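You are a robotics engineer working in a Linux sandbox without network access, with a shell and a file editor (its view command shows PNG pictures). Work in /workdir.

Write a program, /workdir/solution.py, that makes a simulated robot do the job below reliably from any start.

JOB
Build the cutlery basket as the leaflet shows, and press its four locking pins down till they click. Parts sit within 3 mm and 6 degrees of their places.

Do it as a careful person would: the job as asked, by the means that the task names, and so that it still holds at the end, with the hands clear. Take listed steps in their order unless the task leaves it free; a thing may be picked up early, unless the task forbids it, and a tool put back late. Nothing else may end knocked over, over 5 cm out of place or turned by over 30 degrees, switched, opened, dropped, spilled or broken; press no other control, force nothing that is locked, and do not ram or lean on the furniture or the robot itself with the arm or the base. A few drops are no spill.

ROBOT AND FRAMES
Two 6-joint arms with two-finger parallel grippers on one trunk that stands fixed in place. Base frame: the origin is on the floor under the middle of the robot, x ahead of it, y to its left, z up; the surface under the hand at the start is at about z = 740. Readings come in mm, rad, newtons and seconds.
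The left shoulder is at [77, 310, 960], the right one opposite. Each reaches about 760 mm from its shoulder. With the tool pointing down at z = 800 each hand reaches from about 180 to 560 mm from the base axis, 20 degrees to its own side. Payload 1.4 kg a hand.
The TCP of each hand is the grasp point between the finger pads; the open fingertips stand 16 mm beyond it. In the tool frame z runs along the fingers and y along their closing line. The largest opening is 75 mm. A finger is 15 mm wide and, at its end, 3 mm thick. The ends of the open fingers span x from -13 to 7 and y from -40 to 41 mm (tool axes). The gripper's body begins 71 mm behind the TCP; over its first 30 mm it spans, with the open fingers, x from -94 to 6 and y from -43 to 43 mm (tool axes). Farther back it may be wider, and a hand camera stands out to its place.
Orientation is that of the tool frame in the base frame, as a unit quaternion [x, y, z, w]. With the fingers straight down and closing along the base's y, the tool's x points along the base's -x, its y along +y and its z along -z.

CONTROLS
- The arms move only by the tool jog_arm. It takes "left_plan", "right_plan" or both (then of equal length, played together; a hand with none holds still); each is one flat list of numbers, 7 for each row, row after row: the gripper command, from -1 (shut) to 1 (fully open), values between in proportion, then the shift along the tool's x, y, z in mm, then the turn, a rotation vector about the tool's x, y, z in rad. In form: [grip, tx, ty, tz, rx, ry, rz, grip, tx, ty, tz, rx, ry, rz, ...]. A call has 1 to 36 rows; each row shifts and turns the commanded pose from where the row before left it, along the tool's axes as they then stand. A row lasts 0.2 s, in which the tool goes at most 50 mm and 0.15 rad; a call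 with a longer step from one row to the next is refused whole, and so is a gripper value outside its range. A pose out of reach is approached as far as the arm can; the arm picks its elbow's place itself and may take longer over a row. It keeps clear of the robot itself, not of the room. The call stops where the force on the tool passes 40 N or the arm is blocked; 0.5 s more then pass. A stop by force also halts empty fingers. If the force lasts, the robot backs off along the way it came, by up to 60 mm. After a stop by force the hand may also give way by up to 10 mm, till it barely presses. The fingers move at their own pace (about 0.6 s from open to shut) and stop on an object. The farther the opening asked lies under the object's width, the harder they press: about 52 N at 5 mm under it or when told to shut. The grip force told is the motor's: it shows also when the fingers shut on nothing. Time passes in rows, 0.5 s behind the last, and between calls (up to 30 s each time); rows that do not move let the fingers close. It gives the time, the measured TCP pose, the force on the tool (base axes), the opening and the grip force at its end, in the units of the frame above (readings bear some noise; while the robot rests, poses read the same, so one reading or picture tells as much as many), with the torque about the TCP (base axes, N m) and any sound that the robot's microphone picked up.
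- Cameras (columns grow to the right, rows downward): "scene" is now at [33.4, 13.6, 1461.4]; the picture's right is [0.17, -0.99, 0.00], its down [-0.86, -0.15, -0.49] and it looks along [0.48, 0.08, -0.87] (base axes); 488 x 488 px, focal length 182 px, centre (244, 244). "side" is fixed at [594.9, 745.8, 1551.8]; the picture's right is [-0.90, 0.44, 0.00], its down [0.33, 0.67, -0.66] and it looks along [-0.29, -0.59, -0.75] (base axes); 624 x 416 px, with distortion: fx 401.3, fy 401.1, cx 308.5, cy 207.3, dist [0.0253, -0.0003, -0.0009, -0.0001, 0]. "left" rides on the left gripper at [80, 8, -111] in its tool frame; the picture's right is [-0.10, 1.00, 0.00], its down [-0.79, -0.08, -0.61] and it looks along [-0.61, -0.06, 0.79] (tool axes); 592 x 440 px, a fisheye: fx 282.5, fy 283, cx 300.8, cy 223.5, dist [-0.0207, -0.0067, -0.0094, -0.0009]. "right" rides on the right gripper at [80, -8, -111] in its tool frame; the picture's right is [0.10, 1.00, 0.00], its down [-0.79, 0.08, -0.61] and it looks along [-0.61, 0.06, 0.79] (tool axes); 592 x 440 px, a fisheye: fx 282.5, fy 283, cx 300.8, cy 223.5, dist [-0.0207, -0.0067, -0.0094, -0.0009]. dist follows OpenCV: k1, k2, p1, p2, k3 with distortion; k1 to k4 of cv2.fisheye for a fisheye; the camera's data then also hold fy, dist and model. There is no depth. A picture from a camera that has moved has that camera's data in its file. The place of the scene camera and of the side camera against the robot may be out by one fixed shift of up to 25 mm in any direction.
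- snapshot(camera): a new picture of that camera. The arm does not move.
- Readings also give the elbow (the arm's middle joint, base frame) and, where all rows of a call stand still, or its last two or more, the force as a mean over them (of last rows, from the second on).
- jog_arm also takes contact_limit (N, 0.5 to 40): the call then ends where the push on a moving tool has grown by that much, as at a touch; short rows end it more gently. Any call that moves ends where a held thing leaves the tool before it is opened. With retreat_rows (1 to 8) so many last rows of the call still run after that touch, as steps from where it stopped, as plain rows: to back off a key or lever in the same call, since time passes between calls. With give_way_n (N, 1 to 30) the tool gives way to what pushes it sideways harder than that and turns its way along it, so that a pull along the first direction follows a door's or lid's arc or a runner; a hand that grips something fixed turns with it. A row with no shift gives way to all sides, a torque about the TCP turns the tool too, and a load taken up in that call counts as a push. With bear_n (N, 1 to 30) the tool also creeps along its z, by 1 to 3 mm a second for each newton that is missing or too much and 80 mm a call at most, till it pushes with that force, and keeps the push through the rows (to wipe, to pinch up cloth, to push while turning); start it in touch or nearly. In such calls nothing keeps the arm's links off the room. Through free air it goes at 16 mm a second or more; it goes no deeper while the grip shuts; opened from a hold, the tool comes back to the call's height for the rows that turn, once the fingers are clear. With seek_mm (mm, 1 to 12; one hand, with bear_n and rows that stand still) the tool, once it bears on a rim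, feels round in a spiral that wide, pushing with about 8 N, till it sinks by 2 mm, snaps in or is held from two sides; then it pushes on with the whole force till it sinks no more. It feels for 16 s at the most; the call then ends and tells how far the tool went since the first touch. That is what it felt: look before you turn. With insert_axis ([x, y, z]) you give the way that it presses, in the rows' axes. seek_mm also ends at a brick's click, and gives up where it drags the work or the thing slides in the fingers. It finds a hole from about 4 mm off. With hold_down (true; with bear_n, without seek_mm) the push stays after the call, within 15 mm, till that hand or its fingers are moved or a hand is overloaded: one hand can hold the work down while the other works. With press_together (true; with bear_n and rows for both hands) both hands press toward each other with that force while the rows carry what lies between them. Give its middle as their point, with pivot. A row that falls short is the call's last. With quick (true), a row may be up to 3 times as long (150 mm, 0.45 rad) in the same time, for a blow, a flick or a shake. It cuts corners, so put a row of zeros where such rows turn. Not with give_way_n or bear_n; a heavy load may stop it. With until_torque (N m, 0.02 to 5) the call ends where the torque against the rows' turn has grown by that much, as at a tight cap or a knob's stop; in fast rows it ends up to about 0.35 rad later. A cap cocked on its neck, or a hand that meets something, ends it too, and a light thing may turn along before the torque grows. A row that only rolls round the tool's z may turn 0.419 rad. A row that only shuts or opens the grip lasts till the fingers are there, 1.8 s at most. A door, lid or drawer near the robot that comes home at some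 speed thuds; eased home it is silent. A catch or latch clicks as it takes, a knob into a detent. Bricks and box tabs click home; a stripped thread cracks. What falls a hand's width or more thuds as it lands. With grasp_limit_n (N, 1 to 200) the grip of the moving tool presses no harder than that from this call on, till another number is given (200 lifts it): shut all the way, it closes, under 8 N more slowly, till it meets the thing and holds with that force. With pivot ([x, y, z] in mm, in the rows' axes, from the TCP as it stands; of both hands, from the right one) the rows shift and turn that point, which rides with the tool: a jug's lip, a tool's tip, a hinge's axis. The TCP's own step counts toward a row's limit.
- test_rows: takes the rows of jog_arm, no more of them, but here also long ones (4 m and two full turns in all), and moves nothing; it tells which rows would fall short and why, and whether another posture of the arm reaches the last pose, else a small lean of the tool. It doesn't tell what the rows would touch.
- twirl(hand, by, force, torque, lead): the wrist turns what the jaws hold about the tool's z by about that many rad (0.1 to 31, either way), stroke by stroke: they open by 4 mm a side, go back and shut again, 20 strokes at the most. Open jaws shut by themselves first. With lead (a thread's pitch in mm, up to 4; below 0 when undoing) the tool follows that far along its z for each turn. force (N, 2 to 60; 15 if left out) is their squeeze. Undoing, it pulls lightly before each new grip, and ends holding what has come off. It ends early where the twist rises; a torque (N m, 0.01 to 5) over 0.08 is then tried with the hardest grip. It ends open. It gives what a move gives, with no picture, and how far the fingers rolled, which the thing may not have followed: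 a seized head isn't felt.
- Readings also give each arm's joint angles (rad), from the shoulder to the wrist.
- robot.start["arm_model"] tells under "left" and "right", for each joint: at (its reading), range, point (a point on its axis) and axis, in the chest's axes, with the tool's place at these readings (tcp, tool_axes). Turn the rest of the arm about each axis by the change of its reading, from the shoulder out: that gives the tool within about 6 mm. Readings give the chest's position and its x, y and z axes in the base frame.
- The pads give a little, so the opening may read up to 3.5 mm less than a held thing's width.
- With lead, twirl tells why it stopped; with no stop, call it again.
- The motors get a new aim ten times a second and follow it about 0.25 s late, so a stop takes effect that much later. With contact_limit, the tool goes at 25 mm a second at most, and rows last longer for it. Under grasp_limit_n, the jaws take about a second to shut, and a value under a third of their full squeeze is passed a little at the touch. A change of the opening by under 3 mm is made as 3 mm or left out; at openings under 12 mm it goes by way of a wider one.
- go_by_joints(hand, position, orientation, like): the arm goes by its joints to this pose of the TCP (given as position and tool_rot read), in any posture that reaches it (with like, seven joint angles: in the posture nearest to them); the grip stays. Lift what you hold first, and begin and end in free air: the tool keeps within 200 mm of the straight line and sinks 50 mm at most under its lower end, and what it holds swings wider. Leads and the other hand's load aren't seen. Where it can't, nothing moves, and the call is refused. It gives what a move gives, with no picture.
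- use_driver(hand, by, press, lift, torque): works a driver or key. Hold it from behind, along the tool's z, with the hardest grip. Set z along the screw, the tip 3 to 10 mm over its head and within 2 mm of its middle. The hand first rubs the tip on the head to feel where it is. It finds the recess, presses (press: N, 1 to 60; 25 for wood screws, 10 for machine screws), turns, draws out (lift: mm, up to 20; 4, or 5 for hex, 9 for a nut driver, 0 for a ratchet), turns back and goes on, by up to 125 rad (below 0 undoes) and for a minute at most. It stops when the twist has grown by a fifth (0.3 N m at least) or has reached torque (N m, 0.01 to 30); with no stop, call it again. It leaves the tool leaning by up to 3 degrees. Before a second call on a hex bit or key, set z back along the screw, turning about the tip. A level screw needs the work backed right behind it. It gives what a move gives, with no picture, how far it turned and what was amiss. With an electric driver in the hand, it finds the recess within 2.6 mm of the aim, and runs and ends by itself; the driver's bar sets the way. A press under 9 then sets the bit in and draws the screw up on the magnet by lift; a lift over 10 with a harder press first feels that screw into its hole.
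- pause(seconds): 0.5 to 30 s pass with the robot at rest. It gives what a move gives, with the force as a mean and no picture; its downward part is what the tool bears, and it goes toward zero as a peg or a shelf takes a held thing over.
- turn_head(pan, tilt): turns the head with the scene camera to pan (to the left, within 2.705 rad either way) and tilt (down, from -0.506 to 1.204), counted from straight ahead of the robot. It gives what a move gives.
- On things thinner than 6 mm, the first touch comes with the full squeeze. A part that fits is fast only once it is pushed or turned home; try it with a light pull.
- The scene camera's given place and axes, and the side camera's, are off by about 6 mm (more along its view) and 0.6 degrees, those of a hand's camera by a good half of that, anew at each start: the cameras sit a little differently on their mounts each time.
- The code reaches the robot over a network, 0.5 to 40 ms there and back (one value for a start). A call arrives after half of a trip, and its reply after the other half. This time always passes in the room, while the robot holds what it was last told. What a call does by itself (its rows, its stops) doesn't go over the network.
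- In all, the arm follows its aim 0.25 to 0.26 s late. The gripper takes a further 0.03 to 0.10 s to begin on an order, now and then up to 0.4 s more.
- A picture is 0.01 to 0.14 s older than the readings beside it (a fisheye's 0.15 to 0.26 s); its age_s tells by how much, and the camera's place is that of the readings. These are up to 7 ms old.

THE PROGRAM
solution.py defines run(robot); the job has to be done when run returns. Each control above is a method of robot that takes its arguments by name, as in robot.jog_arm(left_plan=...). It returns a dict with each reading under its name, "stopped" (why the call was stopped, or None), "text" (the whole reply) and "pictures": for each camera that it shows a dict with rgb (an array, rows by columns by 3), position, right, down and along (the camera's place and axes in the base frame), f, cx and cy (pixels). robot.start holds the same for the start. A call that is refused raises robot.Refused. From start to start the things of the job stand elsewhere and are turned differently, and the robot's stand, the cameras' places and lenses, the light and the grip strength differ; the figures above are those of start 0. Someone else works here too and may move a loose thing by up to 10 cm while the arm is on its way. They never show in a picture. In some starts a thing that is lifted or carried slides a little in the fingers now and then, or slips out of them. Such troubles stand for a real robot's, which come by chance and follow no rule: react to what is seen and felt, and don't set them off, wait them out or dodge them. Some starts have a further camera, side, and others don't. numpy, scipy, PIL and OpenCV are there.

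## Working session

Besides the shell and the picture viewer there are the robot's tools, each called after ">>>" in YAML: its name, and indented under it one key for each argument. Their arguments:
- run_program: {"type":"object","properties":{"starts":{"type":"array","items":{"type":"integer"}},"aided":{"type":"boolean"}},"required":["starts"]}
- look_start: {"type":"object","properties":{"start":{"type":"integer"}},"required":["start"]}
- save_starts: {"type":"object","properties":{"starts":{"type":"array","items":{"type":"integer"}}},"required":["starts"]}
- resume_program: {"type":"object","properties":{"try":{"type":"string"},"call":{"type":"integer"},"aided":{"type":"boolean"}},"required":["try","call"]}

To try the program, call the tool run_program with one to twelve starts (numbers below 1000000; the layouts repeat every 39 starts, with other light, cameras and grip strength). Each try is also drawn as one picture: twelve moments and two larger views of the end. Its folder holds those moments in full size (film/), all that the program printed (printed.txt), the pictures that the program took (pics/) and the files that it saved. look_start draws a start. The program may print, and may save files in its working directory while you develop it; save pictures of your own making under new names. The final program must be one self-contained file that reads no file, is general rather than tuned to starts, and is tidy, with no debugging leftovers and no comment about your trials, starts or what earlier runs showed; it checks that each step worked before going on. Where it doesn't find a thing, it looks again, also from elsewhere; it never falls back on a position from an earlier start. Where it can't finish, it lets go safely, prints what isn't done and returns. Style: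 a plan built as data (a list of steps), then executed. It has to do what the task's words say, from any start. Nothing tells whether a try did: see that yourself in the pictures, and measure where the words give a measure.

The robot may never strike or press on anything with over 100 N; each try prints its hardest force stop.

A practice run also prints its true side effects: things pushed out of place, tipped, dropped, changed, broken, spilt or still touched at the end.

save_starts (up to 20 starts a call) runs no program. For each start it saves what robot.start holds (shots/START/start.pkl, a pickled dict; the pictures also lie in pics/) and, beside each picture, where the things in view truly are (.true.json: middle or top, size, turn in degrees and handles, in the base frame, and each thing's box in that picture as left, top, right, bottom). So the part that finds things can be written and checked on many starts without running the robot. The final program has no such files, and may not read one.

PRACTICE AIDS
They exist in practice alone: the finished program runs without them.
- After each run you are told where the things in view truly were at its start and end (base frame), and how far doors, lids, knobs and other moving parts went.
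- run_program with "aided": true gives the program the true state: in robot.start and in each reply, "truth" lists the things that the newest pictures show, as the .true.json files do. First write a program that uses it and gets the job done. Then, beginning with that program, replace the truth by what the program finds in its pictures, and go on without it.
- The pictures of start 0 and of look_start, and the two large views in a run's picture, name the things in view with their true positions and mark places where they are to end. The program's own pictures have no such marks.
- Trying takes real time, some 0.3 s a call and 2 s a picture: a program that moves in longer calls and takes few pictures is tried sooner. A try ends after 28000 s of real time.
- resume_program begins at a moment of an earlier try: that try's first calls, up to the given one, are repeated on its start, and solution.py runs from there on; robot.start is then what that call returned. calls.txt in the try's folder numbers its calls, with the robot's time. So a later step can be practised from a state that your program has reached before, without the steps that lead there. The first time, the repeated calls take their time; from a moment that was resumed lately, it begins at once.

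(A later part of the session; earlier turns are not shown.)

```bash
cd /workdir && cat src/h_grips.py src/d_world.py
```

```text
# ---------------------------------------------------------------- grips and seats

PAD_X, HOVER = -3.0, 35.0
STANCE_SHARES = np.array([(3, 0, 0), (1.5, 1.5, 0), (0, 3, 0), (0, 2, 1), (0, 1, 2), (0, 0, 3)]) / 3


def pinch(point, tilt, reach, yaw=0.0):
    """The tool's pose with the pads round a point, which lies so far beyond the TCP."""
    return at(*point, yaw) @ turned(tilt * Y) @ DOWN @ at(-PAD_X, 0, -reach)


def spins(count):
    return np.array([at(yaw=yaw) for yaw in np.arange(count) * 2 * np.pi / count])


class Handling:
    """How a kind of thing is held and fitted.

    grips: tool poses in its frame, each with a cost, the width that the pads hold, and the opening
    for coming and going.  turns: the turns that leave it looking the same.  lift: how far it comes
    straight up.  points: what has to meet its seat.  spots: where to press to bring each of those
    down.  force: the push that seats it."""

    def __init__(self, grips, turns, lift, points, spots, force):
        self.grips, self.costs, self.widths, self.gaps = (np.array(column) for column in zip(*grips))
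        self.turns, self.upright_turns, self.flat = turns, turns[turns[:, 2, 2] > 0], len(turns) == 2
        self.points, self.spots = np.array(points, float), np.array(spots, float)
        self.lift, self.force = lift, force


def divider_handling(half):
    grips = [(pinch((x, 0, DIVIDER_HIGH - 12), tilt * DEG, 6), (x / 60) ** 2 + (tilt / 28) ** 2, DIVIDER_THICK, 24)
             for x in np.arange(-96, 97, 12) if abs(x) < half - 28 for tilt in range(-45, 46, 15)]
    return Handling(grips, spins(2), 45, [(-half, 0, 0), (half, 0, 0)], [(30 - half, 0, DIVIDER_HIGH), (half - 30, 0, DIVIDER_HIGH)], 6)


def frame_handling(wall, height, reach, longs, shorts, gap, lift):
    """Basket and rail are held by a long or a short wall, as near to its middle as can be."""
    x, y = BASKET_HALF - wall / 2
    places = [((u, sign * y, height), 0, u) for u in longs for sign in (-1, 1)]
    places += [((sign * x, u, height), np.pi / 2, np.hypot(u, 45)) for u in shorts for sign in (-1, 1)]
    grips = [(pinch(place, tilt * DEG, reach, yaw) @ at(z=-abs(tilt) / 9), (off / 50) ** 2 + (tilt / 28) ** 2, wall, gap)
             for place, yaw, off in places for tilt in range(-45, 46, 15)]
    return Handling(grips, spins(2), lift, np.insert(CORNERS, 2, 0, axis=1), np.insert(np.sign(CORNERS) * (100, y), 2, RAIL_HIGH, axis=1), 6)


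def post_handling():
    grips = [(pinch((0, 0, z), tilt * DEG, reach), (tilt / 35) ** 2 + (reach / 9) ** 2 + abs(z - 10) / 20 + 12 / (gap - 24), 2 * POST_RADIUS, gap)
             for tilt in (0, -15, 15, -30, 30, -40, 40, -50, 50, -60, 60, -70, 70, -80, 80, -90, 90)
             for z in (0, 10, 16) for reach in (2, 8, 12) for gap in (28, 32, 42)]
    return Handling(grips, np.vstack([spins(24), spins(24) @ turned(np.pi * X)]), 40, [-POST_LONG / 2 * Z], [POST_LONG / 2 * Z], 8)


def pin_handling():
    """A pin is held by its head or, where that can't be reached, by its shaft."""
    grips = [(pinch((0, 0, PIN_LONG - 8), tilt * DEG, reach), (tilt / 35) ** 2 + (reach / 6) ** 2 + 12 / (gap - 24) - 1.7, 2 * HEAD_RADIUS, gap)
             for tilt in range(-90, 91, 10) for reach in (6, 11) for gap in (30, 40)]
    head, fingers = Solids([(rod_shape(HEAD_RADIUS, PIN_LONG - HEAD_HIGH, PIN_LONG), np.eye(4))]), gripper_balls("right", 2 * PIN_RADIUS)
    for z, tilt, reach in combos((12, 35, 60), np.arange(-165, 166, 15), (7, 13)):
        grip = pinch((0, 0, z), tilt * DEG, reach)
        if (head.distance(apply(grip, fingers[:, :3])) - fingers[:, 3]).min() > 4:
            grips.append((grip, 5 + (reach / 8) ** 2 + abs(z - 60) / 25 + abs(abs(tilt) - 90) / 60, 2 * PIN_RADIUS, 22))
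    return Handling(grips, spins(24), 55, [0 * Z], [PIN_LONG * Z], 2)


HANDLING = {
    "long divider": divider_handling(133),
    "short divider": divider_handling(98),
    "post": post_handling(),
    "rail": frame_handling(RAIL_BAR, 7, 11, range(-80, 81, 20), range(-40, 41, 20), 32, 120),
    "pin": pin_handling(),
    "basket": frame_handling(RIBBED_WALL, BASKET_HIGH - 16, 4, (-34, 34), (0,), 36, 40),
}


@dataclass
class Seat:
    """Where the fingers leave a thing: its pose on another thing or, with none, in the base frame.

    It slides in by depth and is caught after catch of that; then it still stands proud by so much.
    The toll is what it costs to take the thing on from there."""
    base: Thing
    offset: np.ndarray
    depth: float = 0.0
    catch: float = 0.0
    proud: float = 0.0
    toll: float = 0.0

    @property
    def pose(self):
        return self.base.pose @ self.offset if self.base else self.offset

    def misfit(self, thing):
        """How far each of a thing's points lies from its final place."""
        way, local = HANDLING[thing.kind], inverse(self.pose) @ thing.pose
        poses = way.turns @ local if way.flat else local @ way.turns
        offsets = apply(poses, way.points) - way.points + self.proud * Z
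        return offsets[norm(offsets).max(-1).argmin()]

    def holds(self, thing):
        """Whether the thing is in the seat, if not all the way."""
        misfit = self.misfit(thing)
        return not thing.hand and norm(misfit[:, :2]).max() < 5 and -8 < misfit[:, 2].min() < max(self.depth - 4, 8)


def seat_of(thing):
    """The place where a thing now rests, as a seat to put it back in."""
    if thing.base is None:
        return Seat(None, thing.pose)
    return Seat(thing.base, inverse(thing.base.pose) @ thing.pose, min(HANDLING[thing.kind].lift, 55) - 20, 7)


class Stances:
    """The ways for an arm to have a thing at a pose, and to come down on it from a height.

    costs holds one value for each grip and turn."""

    def __init__(self, arm, pose, turns, grips, gaps, height, solids, shunned=()):
        self.arm, self.gaps, self.solids, self.known = arm, np.array(gaps), solids.near(pose[:3, 3], 480), {}
        self.poses = pose @ turns @ grips[:, None]
        extremes = gripper_balls(arm.side, 0)[-38:]
        hopeful = (apply(self.poses, extremes[:, :3])[..., 2] - extremes[:, 3]).min(-1) > TABLE
        hopeful[hopeful] = solve_joints(arm.side, self.poses[hopeful])[1] > -0.05
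        hopeful &= abs(self.poses[..., 2, 1]) < 0.6
        self.joints, self.costs = np.zeros(hopeful.shape + (3, 6)), np.full(hopeful.shape, np.inf)
        if hopeful.any():
            joints, margins = arm.joints_for(raised(self.poses[hopeful][:, None], np.array([0, 22, height])))
            self.joints[hopeful] = joints
            self.costs[hopeful] = np.where(margins.min(-1) > LEAST_MARGIN, awkwardness(joints, margins).mean(-1), np.inf)
        self.costs += 8 * self.poses[..., 2, 1] ** 2
        for tool in shunned:
            self.costs += 4 * np.exp(-5 * ((self.poses - tool)[..., :3, :3] ** 2).sum((-1, -2)))

    def best(self, grip):
        """The best turn for a grip, and its cost; a light brush against something is dear but allowed."""
        def tightness(index):
            gap = clearance(self.arm, STANCE_SHARES @ self.joints[grip][index], self.gaps[grip], self.solids).min(-1)
            return np.where(gap > -3.6, 3 / np.clip(gap, 0.8, 12) + 5 * np.maximum(0.8 - gap, 0), np.inf)
        if grip not in self.known:
            index, cost = cheapest(self.costs[grip], tightness, batch=8)
            self.known[grip] = (index[0] if index else None), cost
        return self.known[grip]


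@dataclass
class Errand:
    """An arm takes a thing, turned so, with a grip, to a seat."""
    cost: float
    arm: Arm
    thing: Thing
    turn: np.ndarray
    grip: np.ndarray
    width: float
    gap: float
    seat: Seat


def best_errand(world, things, seats, limit=np.inf):
    """The easiest way to get one of some things of a kind to one of the seats, or None."""
    way, best = HANDLING[things[0].kind], None
    for arm, thing in itertools.product(world.hands, things):
        picks = Stances(arm, thing.pose, way.turns, way.grips, way.gaps, max(way.lift, HOVER + 15),
                        world.solids(world.hands), thing.misses)
        for seat in seats if picks.costs.min() < limit else ():
            places = Stances(arm, seat.pose, way.upright_turns, way.grips, way.gaps, seat.depth + HOVER,
                             world.solids([*world.hands, thing]))
            costs = way.costs + seat.toll
            bounds = costs + picks.costs.min(1) + places.costs.min(1)
            for grip in np.argsort(bounds):
                if bounds[grip] >= limit:
                    break
                turn, cost = picks.best(grip)
                if costs[grip] + cost + places.costs[grip].min() < limit:
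                    cost += costs[grip] + places.best(grip)[1]
                    if cost < limit:
                        best = Errand(cost, arm, thing, way.turns[turn], way.grips[grip], way.widths[grip], way.gaps[grip], seat)
                        limit = cost
    return best


def reach_costs(arm, way, poses, height):
    """For each of some poses of a thing and each grip, the cost of the easiest turn; obstacles are left out."""
    tools = poses[:, None, None] @ way.turns[::1 if way.flat else 2] @ way.grips[:, None]
    return np.max([awkwardness(*solve_joints(arm.side, moved(tools, z * Z))) for z in (0, height)], 0).min(-1)


# ---------------------------------------------------------------- the filter

# How far an arm may be out: the joints' zeros, their sag under weight, the arm's foot and the tool's
# place; then the rest, which changes slowly with posture, and the gears' play, which changes fast.
ARM_DOUBT = np.array([[0.008, 0.01, 0.006, 0.037, 0.022, 0.04], [0, 0.007, 0.005, 0.1, 0.2, 0],
                      [8.5, 2, 1, 0.005, 0.012, 0.001], [0.7, 0.5, 3.5, 0.001, 0.002, 0.005],
                      [0.7, 0.7, 0.5, 0.003, 0.0035, 0.002], [0.0024, 0.0006, 0.0006, 0.001, 0.001, 0.001]])
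DRIFT_TRAVEL, PLAY_TRAVEL = 0.6, 0.015
MOUNT_DOUBT = np.array([2.2, 2.2, 3.8, 0.005, 0.005, 0.005])
EDGE_DOUBT = np.diag(np.repeat([0.15, 0.0007], 3) ** 2)
MIDDLE = np.array([400.0, 0.0, 750.0])


def doubts(level, height, tilt, yaw):
    return np.array([level, level, height, tilt, tilt, yaw])


def corrected(pose, error):
    return frame(rot(error[..., 3:]) @ pose[..., :3, :3], pose[..., :3, 3] + error[..., :3])


SEAT_DOUBT = doubts(0.5, 0.7, 0.012, 0.003)


class Thing:
    """Its pose is given in the base frame or, while a hand holds it, in that tool's frame."""

    def __init__(self, kind, pose, index, base):
        self.kind, self.shape, self.own_pose, self.index = kind, SHAPES[kind], pose, index
        self.base, self.hand, self.fit = base, None, None
        self.lost, self.locked, self.haunts, self.misses = False, False, [], []

    @property
    def pose(self):
        return self.hand.tool() @ self.own_pose if self.hand else self.own_pose

    @property
    def place(self):
        return self.pose[:3, 3]

    @property
    def root(self):
        return self.base.root if self.base else self

    @property
    def missing(self):
        return self.lost or self.root.lost

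    def rides_on(self, other):
        return self is other or (self.base is not None and self.base.rides_on(other))


class Hand:
    """What is known of an arm: its readings, and how far the truth lies from them."""

    def __init__(self, side, world, start):
        self.side, self.world, self.outward = side, world, 1 if side == "left" else -1
        self.errors = np.zeros(ARM_DOUBT.size)
        self.index, self.mount_index = world.grow(ARM_DOUBT.ravel()), world.grow(MOUNT_DOUBT)
        self.joints = np.delete(start[side + "_joint angles"], 2)
        self.read(start)
        self.mount = self.told_mount = inverse(self.read_pose) @ View(start["pictures"][side]).told_pose
        world.hands.append(self)
        slopes = np.zeros((3, len(world.cov)))
        slopes[:, self.index] = self.error_terms(np.array([0.3, 0.4, 1.5, 1.1, np.pi / 2, 0]))[:3]
        world.update(slopes, np.eye(3) / 3.5 ** 2, np.zeros(3))
        world.prior = world.cov.copy()

    def read(self, reply):
        pose = forward(self.side, np.delete(reply[self.side + "_joint angles"], 2))
        pose[:3, 3] = reply[self.side + "_position"]
        self._arrive(pose, max(0.0, reply[self.side + "_opening"]))

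    def recall(self, view):
        """Takes the arm to be where it was when it took a picture."""
        self._arrive(view.told_pose @ inverse(self.told_mount), view.opening)
        view.pose = self.camera()

    def _arrive(self, pose, opening):
        joints = solve_joints(self.side, pose)[0]
        travel = abs(joints - self.joints)
        kept = np.exp(-np.concatenate([np.full(6, norm(travel) / DRIFT_TRAVEL), travel / PLAY_TRAVEL]))
        self.errors[-12:] *= kept
        self.world.fade(self.index[-12:], kept, ARM_DOUBT[-2:].ravel())
        self.joints, self.opening, self.read_pose, self.terms = joints, opening, pose, self.error_terms(joints)

    def error_terms(self, joints):
        """The TCP's shift and the tool's turn that each of the arm's errors gives."""
        pose, motions = forward(self.side, joints), joint_motions(self.side, joints)
        here = frame(origin=pose[..., :3, 3])
        terms = [motions, motions * gravity_loads(self.side, joints)[..., None, :],
                 adjoint(frame(origin=MIDDLE)), adjoint(pose), adjoint(here), motions]
        return adjoint(inverse(here)) @ np.concatenate(np.broadcast_arrays(*terms), -1)

    def tool(self):
        return corrected(self.read_pose, self.terms @ self.errors)

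    def tool_at(self, joints):
        return corrected(forward(self.side, joints), self.error_terms(joints) @ self.errors)

    def joints_for(self, pose):
        """What the joints will read when the tool is truly at a pose, and how far that is from their ends."""
        joints, margin = solve_joints(self.side, corrected(pose, -self.terms @ self.errors))
        for _ in range(2):
            joints, margin = solve_joints(self.side, corrected(pose, -self.error_terms(joints) @ self.errors))
        return joints, margin

    def parts(self):
        """The shapes that make up the arm, with their poses."""
        _, (_, shoulder, elbow, wrist, centre, _), hinges = chain(self.side, self.joints)
        return [(gripper_shape(self.side, self.opening), self.tool()), (UPPER_ARM_ROD, along(elbow - shoulder, shoulder)),
                (FOREARM_ROD, along(elbow - wrist, wrist + 20 * Z)), (WRIST_MOTOR, along(self.outward * hinges[4], centre))]

    def camera(self):
        return self.tool() @ self.mount

    def motion(self, of_camera=False):
        """How the tool or the camera moves with the filter's state."""
        motion = np.zeros((6, len(self.world.cov)))
        motion[:, self.index] = adjoint(frame(origin=self.tool()[:3, 3])) @ self.terms
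        if of_camera:
            motion[:, self.mount_index] = adjoint(self.camera())
        return motion

    def mask(self, view):
        """The part of a picture that the gripper leaves free."""
        covered = np.zeros(view.lens.shape, np.uint8)
        for way, back, pad in finger_lines(self.side, self.opening):
            corners = np.vstack([back, pad[0] + 2.2 * (pad[1] - pad[0]), pad[0], back[0] - 19 * X])
            outline = view.project(apply(inverse(self.mount), corners))
            cv2.fillPoly(covered, [np.rint(outline).astype(np.int32)], 1)
            covered[int(outline[len(back) - 1, 1]):, 105:495] = 1
        return view.lens * (cv2.dilate(covered, np.ones((7, 7), np.uint8)) == 0)


class World:
    """The poses of all things and the arms' errors, with their joint covariance."""

    def __init__(self):
        self.cov = self.prior = np.zeros((0, 0))
        self.things, self.hands = [], []
        self.fixtures = [(STAND, np.eye(4))]

    def forget(self):
        self.things, self.cov = [], self.prior.copy()
        for hand in self.hands:
            hand.errors, hand.mount = 0 * hand.errors, hand.told_mount

    def mistrust(self):
        """Allows that what was learnt of the arms is partly wrong."""
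        self.cov[:len(self.prior), :len(self.prior)] += 0.04 * self.prior

    def grow(self, sigmas):
        index = len(self.cov) + np.arange(len(sigmas))
        self.cov = np.pad(self.cov, (0, len(sigmas)))
        self.cov[index, index] = np.square(sigmas)
        return index

    def fade(self, index, kept, sigmas):
        self.cov[index] *= kept[:, None]
        self.cov[:, index] *= kept
        self.cov[index, index] += (1 - kept ** 2) * sigmas ** 2

    def of(self, *kinds):
        return [thing for thing in self.things if thing.kind in kinds]

    def family(self, thing):
        """A thing and all that rests on it."""
        return [rider for rider in self.things if rider.rides_on(thing)]

    def placed(self, without=()):
        """The shapes and poses of all things and arms but those named, and those that are lost."""
        arms = [part for hand in self.hands if hand not in without for part in hand.parts()]
        return [(thing.shape, thing.pose) for thing in self.things if thing not in without and not thing.missing] + arms + self.fixtures

    def solids(self, without=()):
        return Solids(self.placed(without))

    def motion(self, thing):
        motion = thing.hand.motion() if thing.hand else np.zeros((6, len(self.cov)))
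        motion[:, thing.index] = adjoint(thing.pose)
        return motion

    def _tie(self, thing, pose, motion, sigmas):
        """From now on the thing's error is that motion, and a doubt of its own."""
        link = np.eye(len(self.cov))
        link[thing.index] = np.linalg.solve(adjoint(pose), motion)
        self.cov = link @ self.cov @ link.T
        self.cov[thing.index, thing.index] += np.square(sigmas)

    def add(self, kind, pose, sigmas, base=None):
        thing = Thing(kind, pose, self.grow(np.zeros(6)), base)
        self.things.append(thing)
        self.put(thing, pose, sigmas, base)
        return thing

    def put(self, thing, pose, sigmas, base=None):
        """Forgets where a thing was; it is now believed to be at this pose, resting on base."""
        change = pose @ inverse(thing.pose)
        self._tie(thing, pose, self.motion(base) if base else np.zeros((6, len(self.cov))), sigmas)
        thing.own_pose, thing.base, thing.hand = pose, base, None
        for rider in self.things:
            if rider.base is thing:
                self.put(rider, change @ rider.pose, SEAT_DOUBT, thing)

    def turn_over(self, thing, turn):
        """Gives a thing another of the frames in which it looks the same."""
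        self._tie(thing, thing.pose @ turn, self.motion(thing), np.zeros(6))
        thing.own_pose = thing.own_pose @ turn

    def hand_over(self, thing, hand, sigmas, base=None):
        """A hand takes the thing, or with None lets go of it."""
        pose = thing.pose
        self._tie(thing, pose, self.motion(thing) - (hand.motion() if hand else 0), sigmas)
        thing.own_pose, thing.hand, thing.base = inverse(hand.tool()) @ pose if hand else pose, hand, base

    def regrip(self, thing, pose, spread):
        """The held thing now has this pose in the tool, give or take spread times a unit error."""
        self.cov[thing.index], self.cov[:, thing.index] = 0, 0
        self.cov[np.ix_(thing.index, thing.index)] = spread @ spread.T
        thing.own_pose = pose

    def loosen(self, thing, sigmas, pivot=None):
        """The thing may have moved by so much in its own or a pivot's frame, with all that rests on it."""
        spread = np.zeros((len(self.cov), 6))
        for rider in self.family(thing):
            spread[rider.index] = adjoint(inverse(rider.pose) @ (thing.pose if pivot is None else pivot)) * sigmas
        self.cov += spread @ spread.T

    def doubt(self, thing, base, points):
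        """The largest standard error in where points of a thing are against another, along x, y and z."""
        motion = self.motion(thing) - (self.motion(base) if base else 0)
        slopes = adjoint(frame(origin=-apply(thing.pose, points)))[:, :3] @ motion
        return np.sqrt(dot(slopes @ self.cov, slopes)).max(0)

    def update(self, slopes, weight, pull):
        """Takes in a measurement of slopes @ state, given by its normal equations."""
        cross = self.cov @ slopes.T
        gain = cross @ np.linalg.inv(np.eye(len(pull)) + weight @ slopes @ cross)
        self.cov -= gain @ weight @ cross.T
        self.cov = (self.cov + self.cov.T) / 2
        step = gain @ pull
        for thing in self.things:
            thing.own_pose = nudged(thing.own_pose, step[thing.index])
        for hand in self.hands:
            hand.errors += step[hand.index]
            hand.mount = nudged(hand.mount, step[hand.mount_index])

    def match(self, view, shape, pose, motion, others, mask=None, least=0.35):
        """Fits a shape to a picture and, where enough of its edges show, learns from that."""
        view.pose = view.hand.camera()
        slopes = np.linalg.solve(adjoint(pose), motion - view.hand.motion(of_camera=True))
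        fit = view.fit(shape, pose, slopes @ self.cov @ slopes.T + EDGE_DOUBT, others, mask)
        if fit.points >= 12 and fit.support > least + 2.5 / fit.points + 0.025 * min(fit.leap, 5):
            soften = np.linalg.inv(np.eye(6) + fit.weight @ EDGE_DOUBT * (1 + fit.leap ** 2))
            self.update(slopes, soften @ fit.weight, soften @ fit.pull)
            fit.used = True
        return fit

    def match_thing(self, view, thing, least=0.35):
        return self.match(view, thing.shape, thing.pose, self.motion(thing), self.solids([thing, view.hand]), None, least)

    def backing(self, views, things):
        """How well pictures bear out some things; nothing is learnt from them."""
        fits = []
        for view in views:
            view.hand.recall(view)
            fits += [self.match_thing(view, thing, least=1) for thing in things]
        return merit(fits)

    def reconsider(self, view, root, sigmas, bar, pivot=None):
        """Takes a thing to have moved if its support is under the bar, and far better at a pose within these doubts."""
        view.pose, cov = view.hand.camera(), self.cov.copy()
        thing = max(self.family(root), key=lambda rider: len(
            view.outline(rider.shape, rider.pose, self.solids([rider, view.hand]), view.free)[0]))
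        stayed = self.match_thing(view, thing, least=1)
        if stayed.support < bar:
            self.loosen(root, sigmas, pivot)
            strayed = self.match_thing(view, thing, least=1)
            if strayed.support > stayed.support + 0.12 and merit([strayed]) > max(merit([stayed]) + 0.1, 0.42):
                return self.see(view, [thing])
        self.cov = cov

    def view_of(self, hand, picture):
        """A picture just taken; the fingers in it tell how the camera sits."""
        view = View(picture)
        view.hand, view.opening = hand, hand.opening
        hand.recall(view)
        held = Solids([(thing.shape, thing.pose) for thing in self.things if thing.hand is hand])
        self.match(view, fingers_shape(hand.side, hand.opening), hand.tool(), hand.motion(), held, view.lens, 0.45)
        view.free, view.pose = hand.mask(view), hand.camera()
        return view

    def see(self, view, things):
        view.hand.recall(view)
        for thing in things:
            for _ in range(3):
                thing.fit = self.match_thing(view, thing)
                if not thing.fit.used or thing.fit.leap < 3:
                    break
        view.pose = view.hand.camera()

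    def study(self, views, things):
        """Learns from several pictures, beginning with those that show the first of the things best."""
        views = list(views)
        while views:
            best = max(views, key=lambda view: self.backing([view], things[:1]))
            views.remove(best)
            self.see(best, things)
```

```bash
cd /workdir && cat src/e_find.py src/f_arm.py
```

```text
# ---------------------------------------------------------------- finding things

CARRIERS = ("basket", "rail tray", "divider tray")
CELL = 4.0
FIELD = np.stack(np.meshgrid(np.arange(60, 900, CELL), np.arange(-740, 700, CELL), [0.0], indexing="ij"), -1)[:, :, 0]


def coloured(view, colour):
    """1 where a picture has the colour, -1 where it hasn't, 0 where it can't tell."""
    top = view.rgb.max(-1)
    if colour == WHITE:
        share = (view.rgb.min(-1) > 0.62 * top) & (top > 0.6 * np.percentile(top[view.free > 0], 97))
    else:
        share = tint(view.rgb, colour) > {BLUE: 0.33, YELLOW: 0.38, RED: 0.45}[colour] * top + 5
    return (2 * cv2.morphologyEx(share.astype(np.float32), cv2.MORPH_CLOSE, np.ones((3, 3))) - 1) * view.free


def footprint(view, colour, heights):
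    """A map of the table: where a picture shows the colour at all of these heights."""
    image = coloured(view, colour)
    return np.min([view.sample(image, view.pixels(FIELD + (TABLE + z) * Z)) for z in heights], 0)


def best_places(chart, template, yaws, most=3):
    """Where a template (a function of x and y) fits a map best."""
    span = np.arange(-48, 49) * CELL
    u, v = np.meshgrid(span, span, indexing="ij")
    scores = []
    for yaw in yaws:
        kernel = template(u * np.cos(yaw) + v * np.sin(yaw), v * np.cos(yaw) - u * np.sin(yaw)).astype(np.float32)
        kernel /= 2 * np.where(kernel > 0, kernel[kernel > 0].sum(), -kernel[kernel < 0].sum())
        scores.append(cv2.filter2D(chart.astype(np.float32), -1, kernel, borderType=cv2.BORDER_CONSTANT))
    scores, places = np.array(scores), []
    for _ in range(most):
        k, i, j = np.unravel_index(scores.argmax(), scores.shape)
        places.append((scores[k, i, j], at(*FIELD[i, j, :2], TABLE, yaws[k])))
        scores[:, norm(FIELD - FIELD[i, j]) < 40] = -1
    return places


def band(half, inner, outer):
    """A template: an oblong's border of some width, with nothing just outside or inside of it."""
    def template(x, y):
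        depth = np.minimum(half[0] - abs(x), half[1] - abs(y))
        return np.select([depth < -outer, depth < 0, depth < inner, depth < inner + outer], [0, -1, 1, -1])
    return template


def basket_guesses(view):
    chart, template = footprint(view, BLUE, (6, 35, 66)), band(BASKET_HALF, 110, 24)
    return [place for yaw in (0, 90) for place in best_places(chart, template, (yaw + np.arange(-45, 45, 3)) * DEG, 1)]


def rail_guesses(view):
    chart = footprint(view, BLUE, (TRAY_FLOOR + RAIL_HIGH - 3,))
    places = best_places(chart, band(BASKET_HALF + 1, RAIL_BAR + 2, 14), np.arange(-90, 90, 2) * DEG, 2)
    return [(score, moved(pose, TRAY_FLOOR * Z)) for score, pose in places]


def divider_guesses(view):
    """The two yellow dividers stand side by side; the guess is for the one next to the tray's middle."""
    def template(x, y):
        off = np.minimum(abs(y), abs(y - CLIP_ROWS[0] + CLIP_ROWS[1]))
        return np.select([(off < 5) & (abs(x) < 130), (off < 35) & (abs(x) < 160) & ((off > 10) | (abs(x) > 138))], [1, -1])
    places = best_places(footprint(view, YELLOW, (30, 52, 74)), template, np.arange(-40, 40, 2) * DEG, 1)
    return [(score, moved(pose, TRAY_FLOOR * Z)) for score, pose in places]


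def leaflet_guesses(view):
    """The sheet is brighter than what lies round it."""
    shape, light = SHAPES["leaflet"], np.log(view.rgb.min(-1) + 20)
    places = combos(np.arange(450, 850, 7), np.arange(-350, 250, 14), np.arange(-6, 7, 3) * DEG)
    poses = frame(rot(places[:, 2:] * Z) @ rot(LEAFLET_LEAN * Y), np.insert(places[:, :2], 2, TABLE + 7.5, axis=1))
    edges = shape.edges[::2]
    inside, outside = (view.pixels(apply(poses, edges[:, :3] + way * edges[:, 9:12])) for way in (-5, 6))
    seen = view.sample(view.free, inside) * view.sample(view.free, outside)
    scores = (seen * np.clip(view.sample(light, inside) - view.sample(light, outside), -0.3, 0.3)).sum(1) / (0.3 * len(edges))
    return [(scores.max(), poses[scores.argmax()])]


GUESSES = {"basket": basket_guesses, "rail": rail_guesses, "long divider": divider_guesses, "leaflet": leaflet_guesses}


def discover(world, views, thing):
    """Puts a thing where the pictures show it best, and tells whether they do."""
    sigmas = doubts(16, 0.2, 0.0005, 0.05) if thing.kind != "leaflet" else np.array([14, 20, 8, 0.03, 0.02, 0.03])
    guesses = []
    for view in views:
        view.hand.recall(view)
        guesses += [(score, pose, view) for score, pose in GUESSES[thing.kind](view)]
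    trials = []
    for score, pose, view in sorted(guesses, key=lambda guess: -guess[0])[:5]:
        world.put(thing, pose, sigmas)
        trials.append((score + world.backing([view], [thing]), pose, view))
    score, pose, view = max(trials, key=lambda trial: trial[0])
    world.put(thing, pose, sigmas)
    world.see(view, [thing])
    return score > 0.93


def sweep(world, views, thing, seat, reach):
    """Tries a thing at a seat and at places round it, and tells whether it is found."""
    last, base, trials = thing.pose, thing.base, []
    sigmas = doubts(12, 0.2, 0.0005, 0.06) if thing.kind in CARRIERS else doubts(4 + reach / 12, 3, 0.05, 0.04)
    for shift in combos(*[np.arange(-reach, reach + 1, 26)] * 2, [0]):
        if norm(shift) < reach + 15:
            world.put(thing, moved(seat.pose, shift), sigmas)
            for view in sorted(views, key=lambda view: norm(view.pixels(thing.place) - view.centre))[:1 if reach else 3]:
                view.hand.recall(view)
                fit = world.match_thing(view, thing, least=1)
                trials.append((merit([fit]), nudged(thing.pose, fit.step)))
    scores = []
    for _, pose in sorted(trials, key=lambda trial: -trial[0])[:4]:
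        world.put(thing, pose, sigmas / 3)
        scores.append((world.backing(views, [rider for rider in world.family(thing) if rider is thing or not rider.lost]), pose))
    score, pose = max(scores, key=lambda trial: trial[0])
    if score > 0.5:
        last, base = pose, seat.base if norm(pose[:3, 3] - seat.pose[:3, 3]) < 12 else None
    world.put(thing, last, sigmas / 3, base)
    return score > 0.5


def try_shape(views, shape, pose, sigmas, others):
    """Fits a shape to the nearest of some pictures; gives how well they bear it out, and its pose."""
    views = sorted((view for view in views if view.sample(view.free, view.pixels(pose[:3, 3])) > 0.5),
                   key=lambda view: norm(view.pose[:3, 3] - pose[:3, 3]))[:5]
    for shrink in (1, 0.5):
        cov = np.diag((shrink * sigmas) ** 2)
        for view in views:
            fit = view.fit(shape, pose, cov + EDGE_DOUBT * 9, others)
            if fit.points >= 12 and fit.support > 0.3:
                soften = np.linalg.inv(np.eye(6) + 9 * fit.weight @ EDGE_DOUBT)
                cov = np.linalg.solve(np.eye(6) + cov @ soften @ fit.weight, cov)
                pose = nudged(pose, cov @ soften @ fit.pull)
    return 0.92 * merit([view.fit(shape, pose, 4 * EDGE_DOUBT, others) for view in views]), pose


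def directions(tilts, most):
    """Unit vectors spread evenly at some angles off the vertical."""
    return np.array([rot(yaw * Z) @ rot(tilt * Y) @ Z for tilt in tilts
                     for yaw in np.linspace(0, 2 * np.pi, 1 + int(most * np.sin(tilt)), endpoint=False)])


def post_outlines(count=40):
    """A post's outline from 0 to 90 degrees off its axis: places and tangents, the eye lying toward its x and z."""
    shape, outlines = SHAPES["post"], []
    for angle in np.linspace(0, np.pi / 2, 10):
        eye = 300 * rot(angle * Y) @ Z
        rows = shape.outline(eye)
        rows = rows[~Solids([(shape, np.eye(4))]).hide(eye, rows[:, :3] + 0.4 * rows[:, 6:9] + eye / 200, -0.1)]
        rows = rows[np.argsort(np.arctan2(rows[:, :3] @ np.cross(Y, eye) / 300, rows[:, 1]))]
        lengths = np.cumsum(norm(np.cross(rows[:, 3:6], unit(eye))))
        outlines.append(rows[np.searchsorted(lengths, (np.arange(count) + 0.5) / count * lengths[-1]), :6])
    return np.array(outlines, np.float32)


POST_OUTLINES, POST_DOUBT = post_outlines(), doubts(1.5, 3, 0.08, 0.001)


class Clues:
    """The edges in a picture that no known thing accounts for, and its plain grey parts."""

    def __init__(self, view, known, others):
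        self.view, self.eye = view, view.pose[:3, 3]
        unexplained = np.ones(view.free.shape, np.uint8)
        for shape, pose in known:
            for pixel, normal in zip(*view.outline(shape, pose, others, view.free)[:2]):
                ends = np.rint(pixel + np.outer((-4, 4), normal[::-1] * [1, -1])).astype(int)
                cv2.line(unexplained, *map(tuple, ends.tolist()), 0, 3)
        logs = np.log(cv2.GaussianBlur(view.rgb, (0, 0), 0.5) + 20)
        dx, dy = (cv2.Sobel(logs, cv2.CV_32F, *order, scale=0.125) for order in ((1, 0), (0, 1)))
        xx, xy, yy = dot(dx, dx), dot(dx, dy), dot(dy, dy)
        size = np.sqrt(xx + yy) + 1e-6
        across = np.arctan2(2 * xy, xx - yy) / 2
        pixels, across = np.dstack(np.indices(size.shape)[::-1]), np.dstack([np.cos(across), np.sin(across)])
        beside = {step: view.sample(size, pixels + step * across) for step in (-2.5, -1, 1, 2.5)}
        edge = np.clip((size - (beside[-2.5] + beside[2.5]) / 2 - 0.007) / 0.018, 0, 1)
        edge *= (size >= np.maximum(beside[-1], beside[1])) * view.free * unexplained
        self.field = 2.4 * cv2.GaussianBlur(np.dstack([(xx - yy) / size ** 2 * edge, 2 * xy / size ** 2 * edge, edge]), (0, 0), 1.0)
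        self.grey = np.clip((0.36 - np.ptp(view.rgb, axis=-1) / (view.rgb.max(-1) + 20)) / 0.1, 0, 1) * view.free
        self.seen = cv2.erode(view.free, np.ones((21, 21)))
        self.busy = cv2.blur(edge * cv2.dilate(self.grey, np.ones((5, 5))), (31, 31)) * self.seen

    def support(self, centres, axes):
        """How much of a post's outline shows, for each of many poses."""
        sight = unit(self.eye - centres)
        cos = dot(axes, sight)
        axes = axes * np.where(cos < 0, -1, 1)[..., None]
        side = unit(np.cross(axes, sight))
        pixel = self.view.pixels(centres)
        slopes = np.stack([self.view.pixels(centres + way) - pixel for way in np.eye(3)], -2)
        steps = (np.stack([np.cross(side, axes), side, axes], -2) @ slopes).astype(np.float32)
        outline = POST_OUTLINES[np.rint(np.arccos(np.minimum(abs(cos), 1)) / (10 * DEG)).astype(int)]
        pixel = pixel[..., None, :].astype(np.float32)
        field, run = self.view.sample(self.field, pixel + outline[..., :3] @ steps), outline[..., 3:] @ steps
        x, y = run[..., 0], run[..., 1]
        aligned = (field[..., 0] * (y * y - x * x) - field[..., 1] * 2 * x * y) / (x * x + y * y + 1e-9)
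        inside = self.view.sample(self.grey, pixel + combos((0,), (-6, 6), (-18, 0, 18)) @ steps)
        parts = np.maximum(2.5 * aligned - 1.5 * field[..., 2], 0).reshape(x.shape[:-1] + (8, -1)).mean(-1)
        return (np.sqrt(parts).mean(-1) * inside.mean(-1)) ** 2

    def guesses(self, low, high, others, most=14):
        """Posts that would explain the picture, taking one end to rest on the table."""
        spots = combos(np.arange(low[0], high[0], 2.5), np.arange(low[1], high[1], 2.5), [TABLE + 26])
        spots = spots[self.view.sample(self.busy, self.view.pixels(spots)) > 0.025]
        spots = spots[~others.hide(self.eye, spots)]
        axes = directions(np.arange(0, 91, 13) * DEG, 30)
        scores = np.vstack([np.zeros((0, len(axes)))] + [self.support(spots[i:i + 200, None], axes) for i in range(0, len(spots), 200)])
        axes = axes[scores.argmax(1)]
        best = peaks(scores.max(1), spots, axes, most)
        return spots[best], axes[best]


def peaks(scores, centres, axes, most):
    """The best of some posts, none of which overlap."""
    scores, chosen = scores.copy(), []
    while len(chosen) < most and scores.max(initial=0) > 0.05:
        chosen.append(scores.argmax())
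        way = centres - centres[chosen[-1]]
        scores[(norm(way) < 24) & (norm(np.cross(way, axes[chosen[-1]])) < 11)] = 0
    return np.array(chosen, int)


def post_guesses(views, low, high, known, most=12):
    """Poses at which several pictures agree on a post."""
    others = Solids(known)
    clues = [Clues(view, known, others) for view in views]
    centres, axes, sights = [], [], []
    for each in clues:
        spots, ways = each.guesses(low, high, others)
        sight = (each.eye - spots) / (each.eye - spots)[:, 2:]
        centres.append(spots + sight * (TABLE + rest_height(ways) - spots[:, 2])[:, None])
        axes.append(ways)
        sights.append(sight)
    centres, axes, sights = map(np.vstack, (centres, axes, sights))
    seen = np.array([each.view.sample(each.seen, each.view.pixels(centres)) * ~others.hide(each.eye, centres) for each in clues])
    dice, rows = np.random.default_rng(0), np.arange(len(centres))
    for spread in np.geomspace(1, 0.15, 8):
        shake = spread * dice.normal(size=(8, 70)) * (np.arange(70) > 0)
        tried_axes = unit(axes[:, None] + 0.12 * shake[:3].T)
        tried = centres[:, None] + 1.2 * shake[3:6].T + 4 * shake[6][:, None] * axes[:, None] + 9 * shake[7][:, None] * sights[:, None]
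        scores = sum(each.support(tried, tried_axes) * sees[:, None] for each, sees in zip(clues, seen)) / (seen.sum(0)[:, None] + 0.7)
        above = tried[..., 2] - TABLE - rest_height(tried_axes)
        scores *= (above > -4) & (above < 25)
        centres, axes = tried[rows, scores.argmax(1)], tried_axes[rows, scores.argmax(1)]
    scores = scores.max(1) * (others.distance(centres) > 7)
    return [(scores[i], along(axes[i], centres[i])) for i in peaks(scores, centres, axes, most)]


def rest_height(axes):
    """How high a post's middle is over what its lowest point rests on."""
    sin, cos = norm(axes[..., :2]), abs(axes[..., 2])
    return np.maximum(POST_LONG / 2 * cos + (SPIGOT_RADIUS - 1.5) * sin, SHOULDER_AT * cos + POST_RADIUS * sin)


def find_posts(views, low, high, known):
    """The loose posts in a part of the table, each with a score, the likeliest first."""
    found, kept = [], []
    for hint, guess in post_guesses(views, low, high, known):
        score, pose = try_shape(views, SHAPES["post"], guess, POST_DOUBT, Solids(known))
        found.append((hint + score, pose))
    for score, pose in sorted(found, key=lambda pair: -pair[0]):
        if Solids([(SHAPES["post"], other) for _, other in kept]).distance(apply(pose, np.outer((-22, 0, 22), Z))).min() > 5:
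            kept.append((score, pose))
    return kept


def find_pins(views, low, high, known):
    """The likeliest loose pin, found by its red head, with a score."""
    others, shape, head = Solids(known), SHAPES["pin"], PIN_LONG - HEAD_HIGH / 2
    spots = combos(np.arange(low[0], high[0], 4), np.arange(low[1], high[1], 4), np.arange(TABLE + 12, TABLE + 150, 5))
    votes = np.array([view.sample(cv2.blur(coloured(view, RED), (7, 7)), view.pixels(spots)) for view in views])
    spots, votes = spots[votes.max(0) > 0.3], votes[:, votes.max(0) > 0.3]
    scores = (votes * [~others.hide(view.pose[:3, 3], spots, 2) for view in views]).sum(0) * (others.distance(spots) > 6)
    trials = []
    for _ in range(2):
        if scores.max(initial=0) > 0.8:
            near = norm(spots - spots[scores.argmax()]) < 25
            spot, scores = spots[near & (scores > 0.85 * scores.max())].mean(0), scores * ~near
            poses = along(directions(np.arange(5, 120, 13) * DEG, 28), spot) @ at(z=-head)
            shafts = apply(poses, np.outer(np.linspace(2, 70, 8), Z))
            for pose in poses[(np.minimum(others.distance(shafts), shafts[..., 2] - TABLE) > -6).all(1)]:
                fits = [view.fit(shape, pose, np.diag(doubts(4, 2, 0.06, 0.001) ** 2), others) for view in views[:3]]
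                trials.append((merit(fits), pose))
    trials = [try_shape(views, shape, pose, doubts(5, 3, 0.08, 0.001), others) for _, pose in sorted(trials, key=lambda trial: -trial[0])[:10]]
    return [(0.25 + score, pose) for score, pose in sorted(trials, key=lambda trial: -trial[0])[:1]]


FINDERS = {"post": find_posts, "pin": find_pins}


# ---------------------------------------------------------------- moving an arm

STIFFNESS = np.array([80, 80, 80, 10, 10, 10]) * 1000.0
FRICTION = np.array([0.009, 0.021, 0.015, 0.013, 0.012, 0.009])
LEAST_RUN = np.array([0.012, 0.02, 0.025, 0.025, 0.02, 0.02])
RUN_UP, RUN_SHARES = 20.0, np.array([0.7, 0.4, 0.2, 0.08, 0.0])
WIDEST = 75.0


def strides(poses):
    """The shift and the turn from each pose to the next."""
    steps = inverse(poses[:-1]) @ poses[1:]
    return np.hstack([steps[:, :3, 3], rotvec(steps[:, :3, :3])])


def raised(tool, height):
    """The tool's pose moved as nearly upward as the plane between its fingers allows."""
    return moved(tool, np.asarray(height)[..., None] * unit(Z - tool[..., 2:3, 1] * tool[..., :3, 1]))


class Arm(Hand):
    """The joints are springs with friction, so each one's aim has to lead it."""

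    def __init__(self, robot, side, world):
        super().__init__(side, world, robot.start)
        self.robot, self.gap = robot, WIDEST
        self.lags, self.runs, self.heard = np.array([-FRICTION, FRICTION]), np.zeros(6), ""
        self.adopt()

    def take_in(self, reply):
        for hand in self.world.hands:
            hand.read(reply)
        self.heard += reply["text"]
        self.reply = reply

    def adopt(self):
        """The robot now aims at where the arm is."""
        self.aim, self.strain, self.command = self.joints.copy(), np.zeros(6), forward(self.side, self.joints)

    def reset_aim(self):
        """After a stop the robot's aim isn't known, and the lags that were learnt may be wrong."""
        self.lags = np.array([-FRICTION, FRICTION])
        self.adopt()
        self.take_in(self.robot.go_by_joints(hand=self.side, position=self.command[:3, 3].tolist(),
                                             orientation=Rotation.from_matrix(self.command[:3, :3]).as_quat().tolist(),
                                             like=np.insert(self.joints, 2, 0).tolist()))

    def play(self, aims, rests=1):
        """Sends joint aims as rows, rounded as the robot takes them."""
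        aims = np.vstack([self.aim, np.clip(np.reshape(aims, (-1, 6)), JOINT_LOW + 0.01, JOINT_HIGH - 0.01)])
        steps = strides(forward(self.side, aims))
        parts = np.ceil(np.maximum(norm(steps[:, :3]) / 45, norm(steps[:, 3:]) / 0.135) + 1e-9).astype(int)
        rows = []
        for aim in (aim for a, b, n in zip(aims, aims[1:], parts) for aim in np.linspace(a, b, n + 1)[1:]):
            step = strides(np.array([self.command, forward(self.side, aim)]))[0]
            rows.append(np.append(step[:3].round(1), step[3:].round(4)))
            self.command = nudged(self.command, rows[-1])
        rows = np.insert(np.reshape(rows + [np.zeros(6)] * rests, (-1, 6)), 0, 2 * self.gap / WIDEST - 1, axis=1)
        for first in range(0, len(rows), 36):
            self.take_in(self.robot.jog_arm(**{self.side + "_plan": rows[first:first + 36].ravel().tolist()}))
            if self.reply["stopped"]:
                self.adopt()
                raise Trouble(f"the {self.side} arm was {self.reply['stopped']}")
            if "out of reach" in self.reply["text"]:
                self.reset_aim()
                raise Trouble(f"the {self.side} arm fell short of its aim")
        self.aim = aims[-1]

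    def lead(self):
        return self.aim - self.strain - self.joints

    def lag(self, step):
        return np.where(step > 0, self.lags[1], self.lags[0])

    def glide(self, path, pace=35.0):
        """Follows a path of joint angles, starting and ending gently; a push is kept up on the way."""
        path = np.vstack([self.joints, path])
        steps = strides(forward(self.side, path))
        done = np.cumsum([0, *np.maximum(norm(steps[:, :3]), 330 * norm(steps[:, 3:])) + 1e-6])
        marks = [0.0]
        while marks[-1] < done[-1]:
            marks.append(marks[-1] + min(pace, 5 + marks[-1], 2.5 + 0.45 * (done[-1] - marks[-1])))
        path = np.transpose([np.interp(marks, done, angles) for angles in path.T])
        lead, aims = self.lead(), []
        for step, joints in zip(np.diff(path, axis=0), path[1:]):
            lead = lead + np.clip(abs(step) / 0.001 - 0.3, 0, 1) * (self.lag(step) - lead)
            aims.append(joints + lead + self.strain)
        self.play(aims, rests=2)

    def slide(self, goal, pace=20.0):
        """Takes the tool straight to a pose."""
        self.glide(self.joints_for(between(self.tool(), goal, np.linspace(0, 1, 9)[1:]))[0], pace)

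    def rise(self, height):
        self.strain = np.zeros(6)
        self.slide(raised(self.tool(), height))

    def run_in(self, goal, points, beyond=0.0):
        """Comes down to a pose, or on past it, with all joints moving, so that none of them sticks.

        A run that ends at the pose tells how far the joints lag."""
        joints, margin = self.joints_for(goal)
        if margin < 0:
            raise Trouble(f"the {self.side} arm can't reach its goal")
        start = raised(goal, RUN_UP)
        back = self.joints_for(start)[0] - joints
        signs = np.where(abs(back) < 0.3 * LEAST_RUN, combos(*[(-1, 1)] * 6), np.sign(back))
        runs = signs * np.maximum(abs(back), LEAST_RUN)
        astray = norm(apply(self.tool_at(joints + runs), points) - apply(start, points)).max(1)
        back = runs[(astray + 0.7 * (signs * self.runs < 0).sum(1)).argmin()]
        path = [joints + share * back for share in RUN_SHARES]
        path += [self.joints_for(raised(goal, -depth))[0] for depth in np.linspace(0, beyond, 1 + int(np.ceil(beyond / 2.5)))[1:]]
        self.runs, self.strain = back, np.zeros(6)
        self.play([joints + back + self.lag(back)] * 2 + list(path + self.lag(-back)), rests=2)
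        if not beyond:
            error = joints - self.joints
            self.lags[(back < 0).astype(int), np.arange(6)] += np.where(abs(error) > 0.003, 0.8, 0.45) * error
            self.lags = np.clip(self.lags, [-FRICTION - 0.04, FRICTION - 0.04], [0.04 - FRICTION, FRICTION + 0.04])

    def torques(self, force, point):
        """What it takes of the joints to push down so hard with a point that rides with the tool."""
        joints = self.joints + self.errors[:6] + self.errors[6:12] * gravity_loads(self.side, self.joints)
        place = apply(forward(self.side, joints), point)
        return np.concatenate([-force * Z, np.cross(place, -force * Z)]) @ joint_motions(self.side, joints)

    def push(self, force, point, rests=2):
        """Winds up the joints' springs till they push down with that force."""
        strain = self.torques(force, point) / STIFFNESS
        rows = 2 + int(abs(strain - self.strain).max() / 0.025)
        self.play(self.aim - self.strain + np.linspace(self.strain, strain, rows + 1)[1:], rests)
        self.strain = strain

    def grip(self, gap):
        self.gap = gap
        self.play([], rests=2)

    def miss(self, goal, points):
        """How far points that ride with the tool are from where the goal pose has them."""
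        return apply(goal, points) - apply(self.tool(), points)
```

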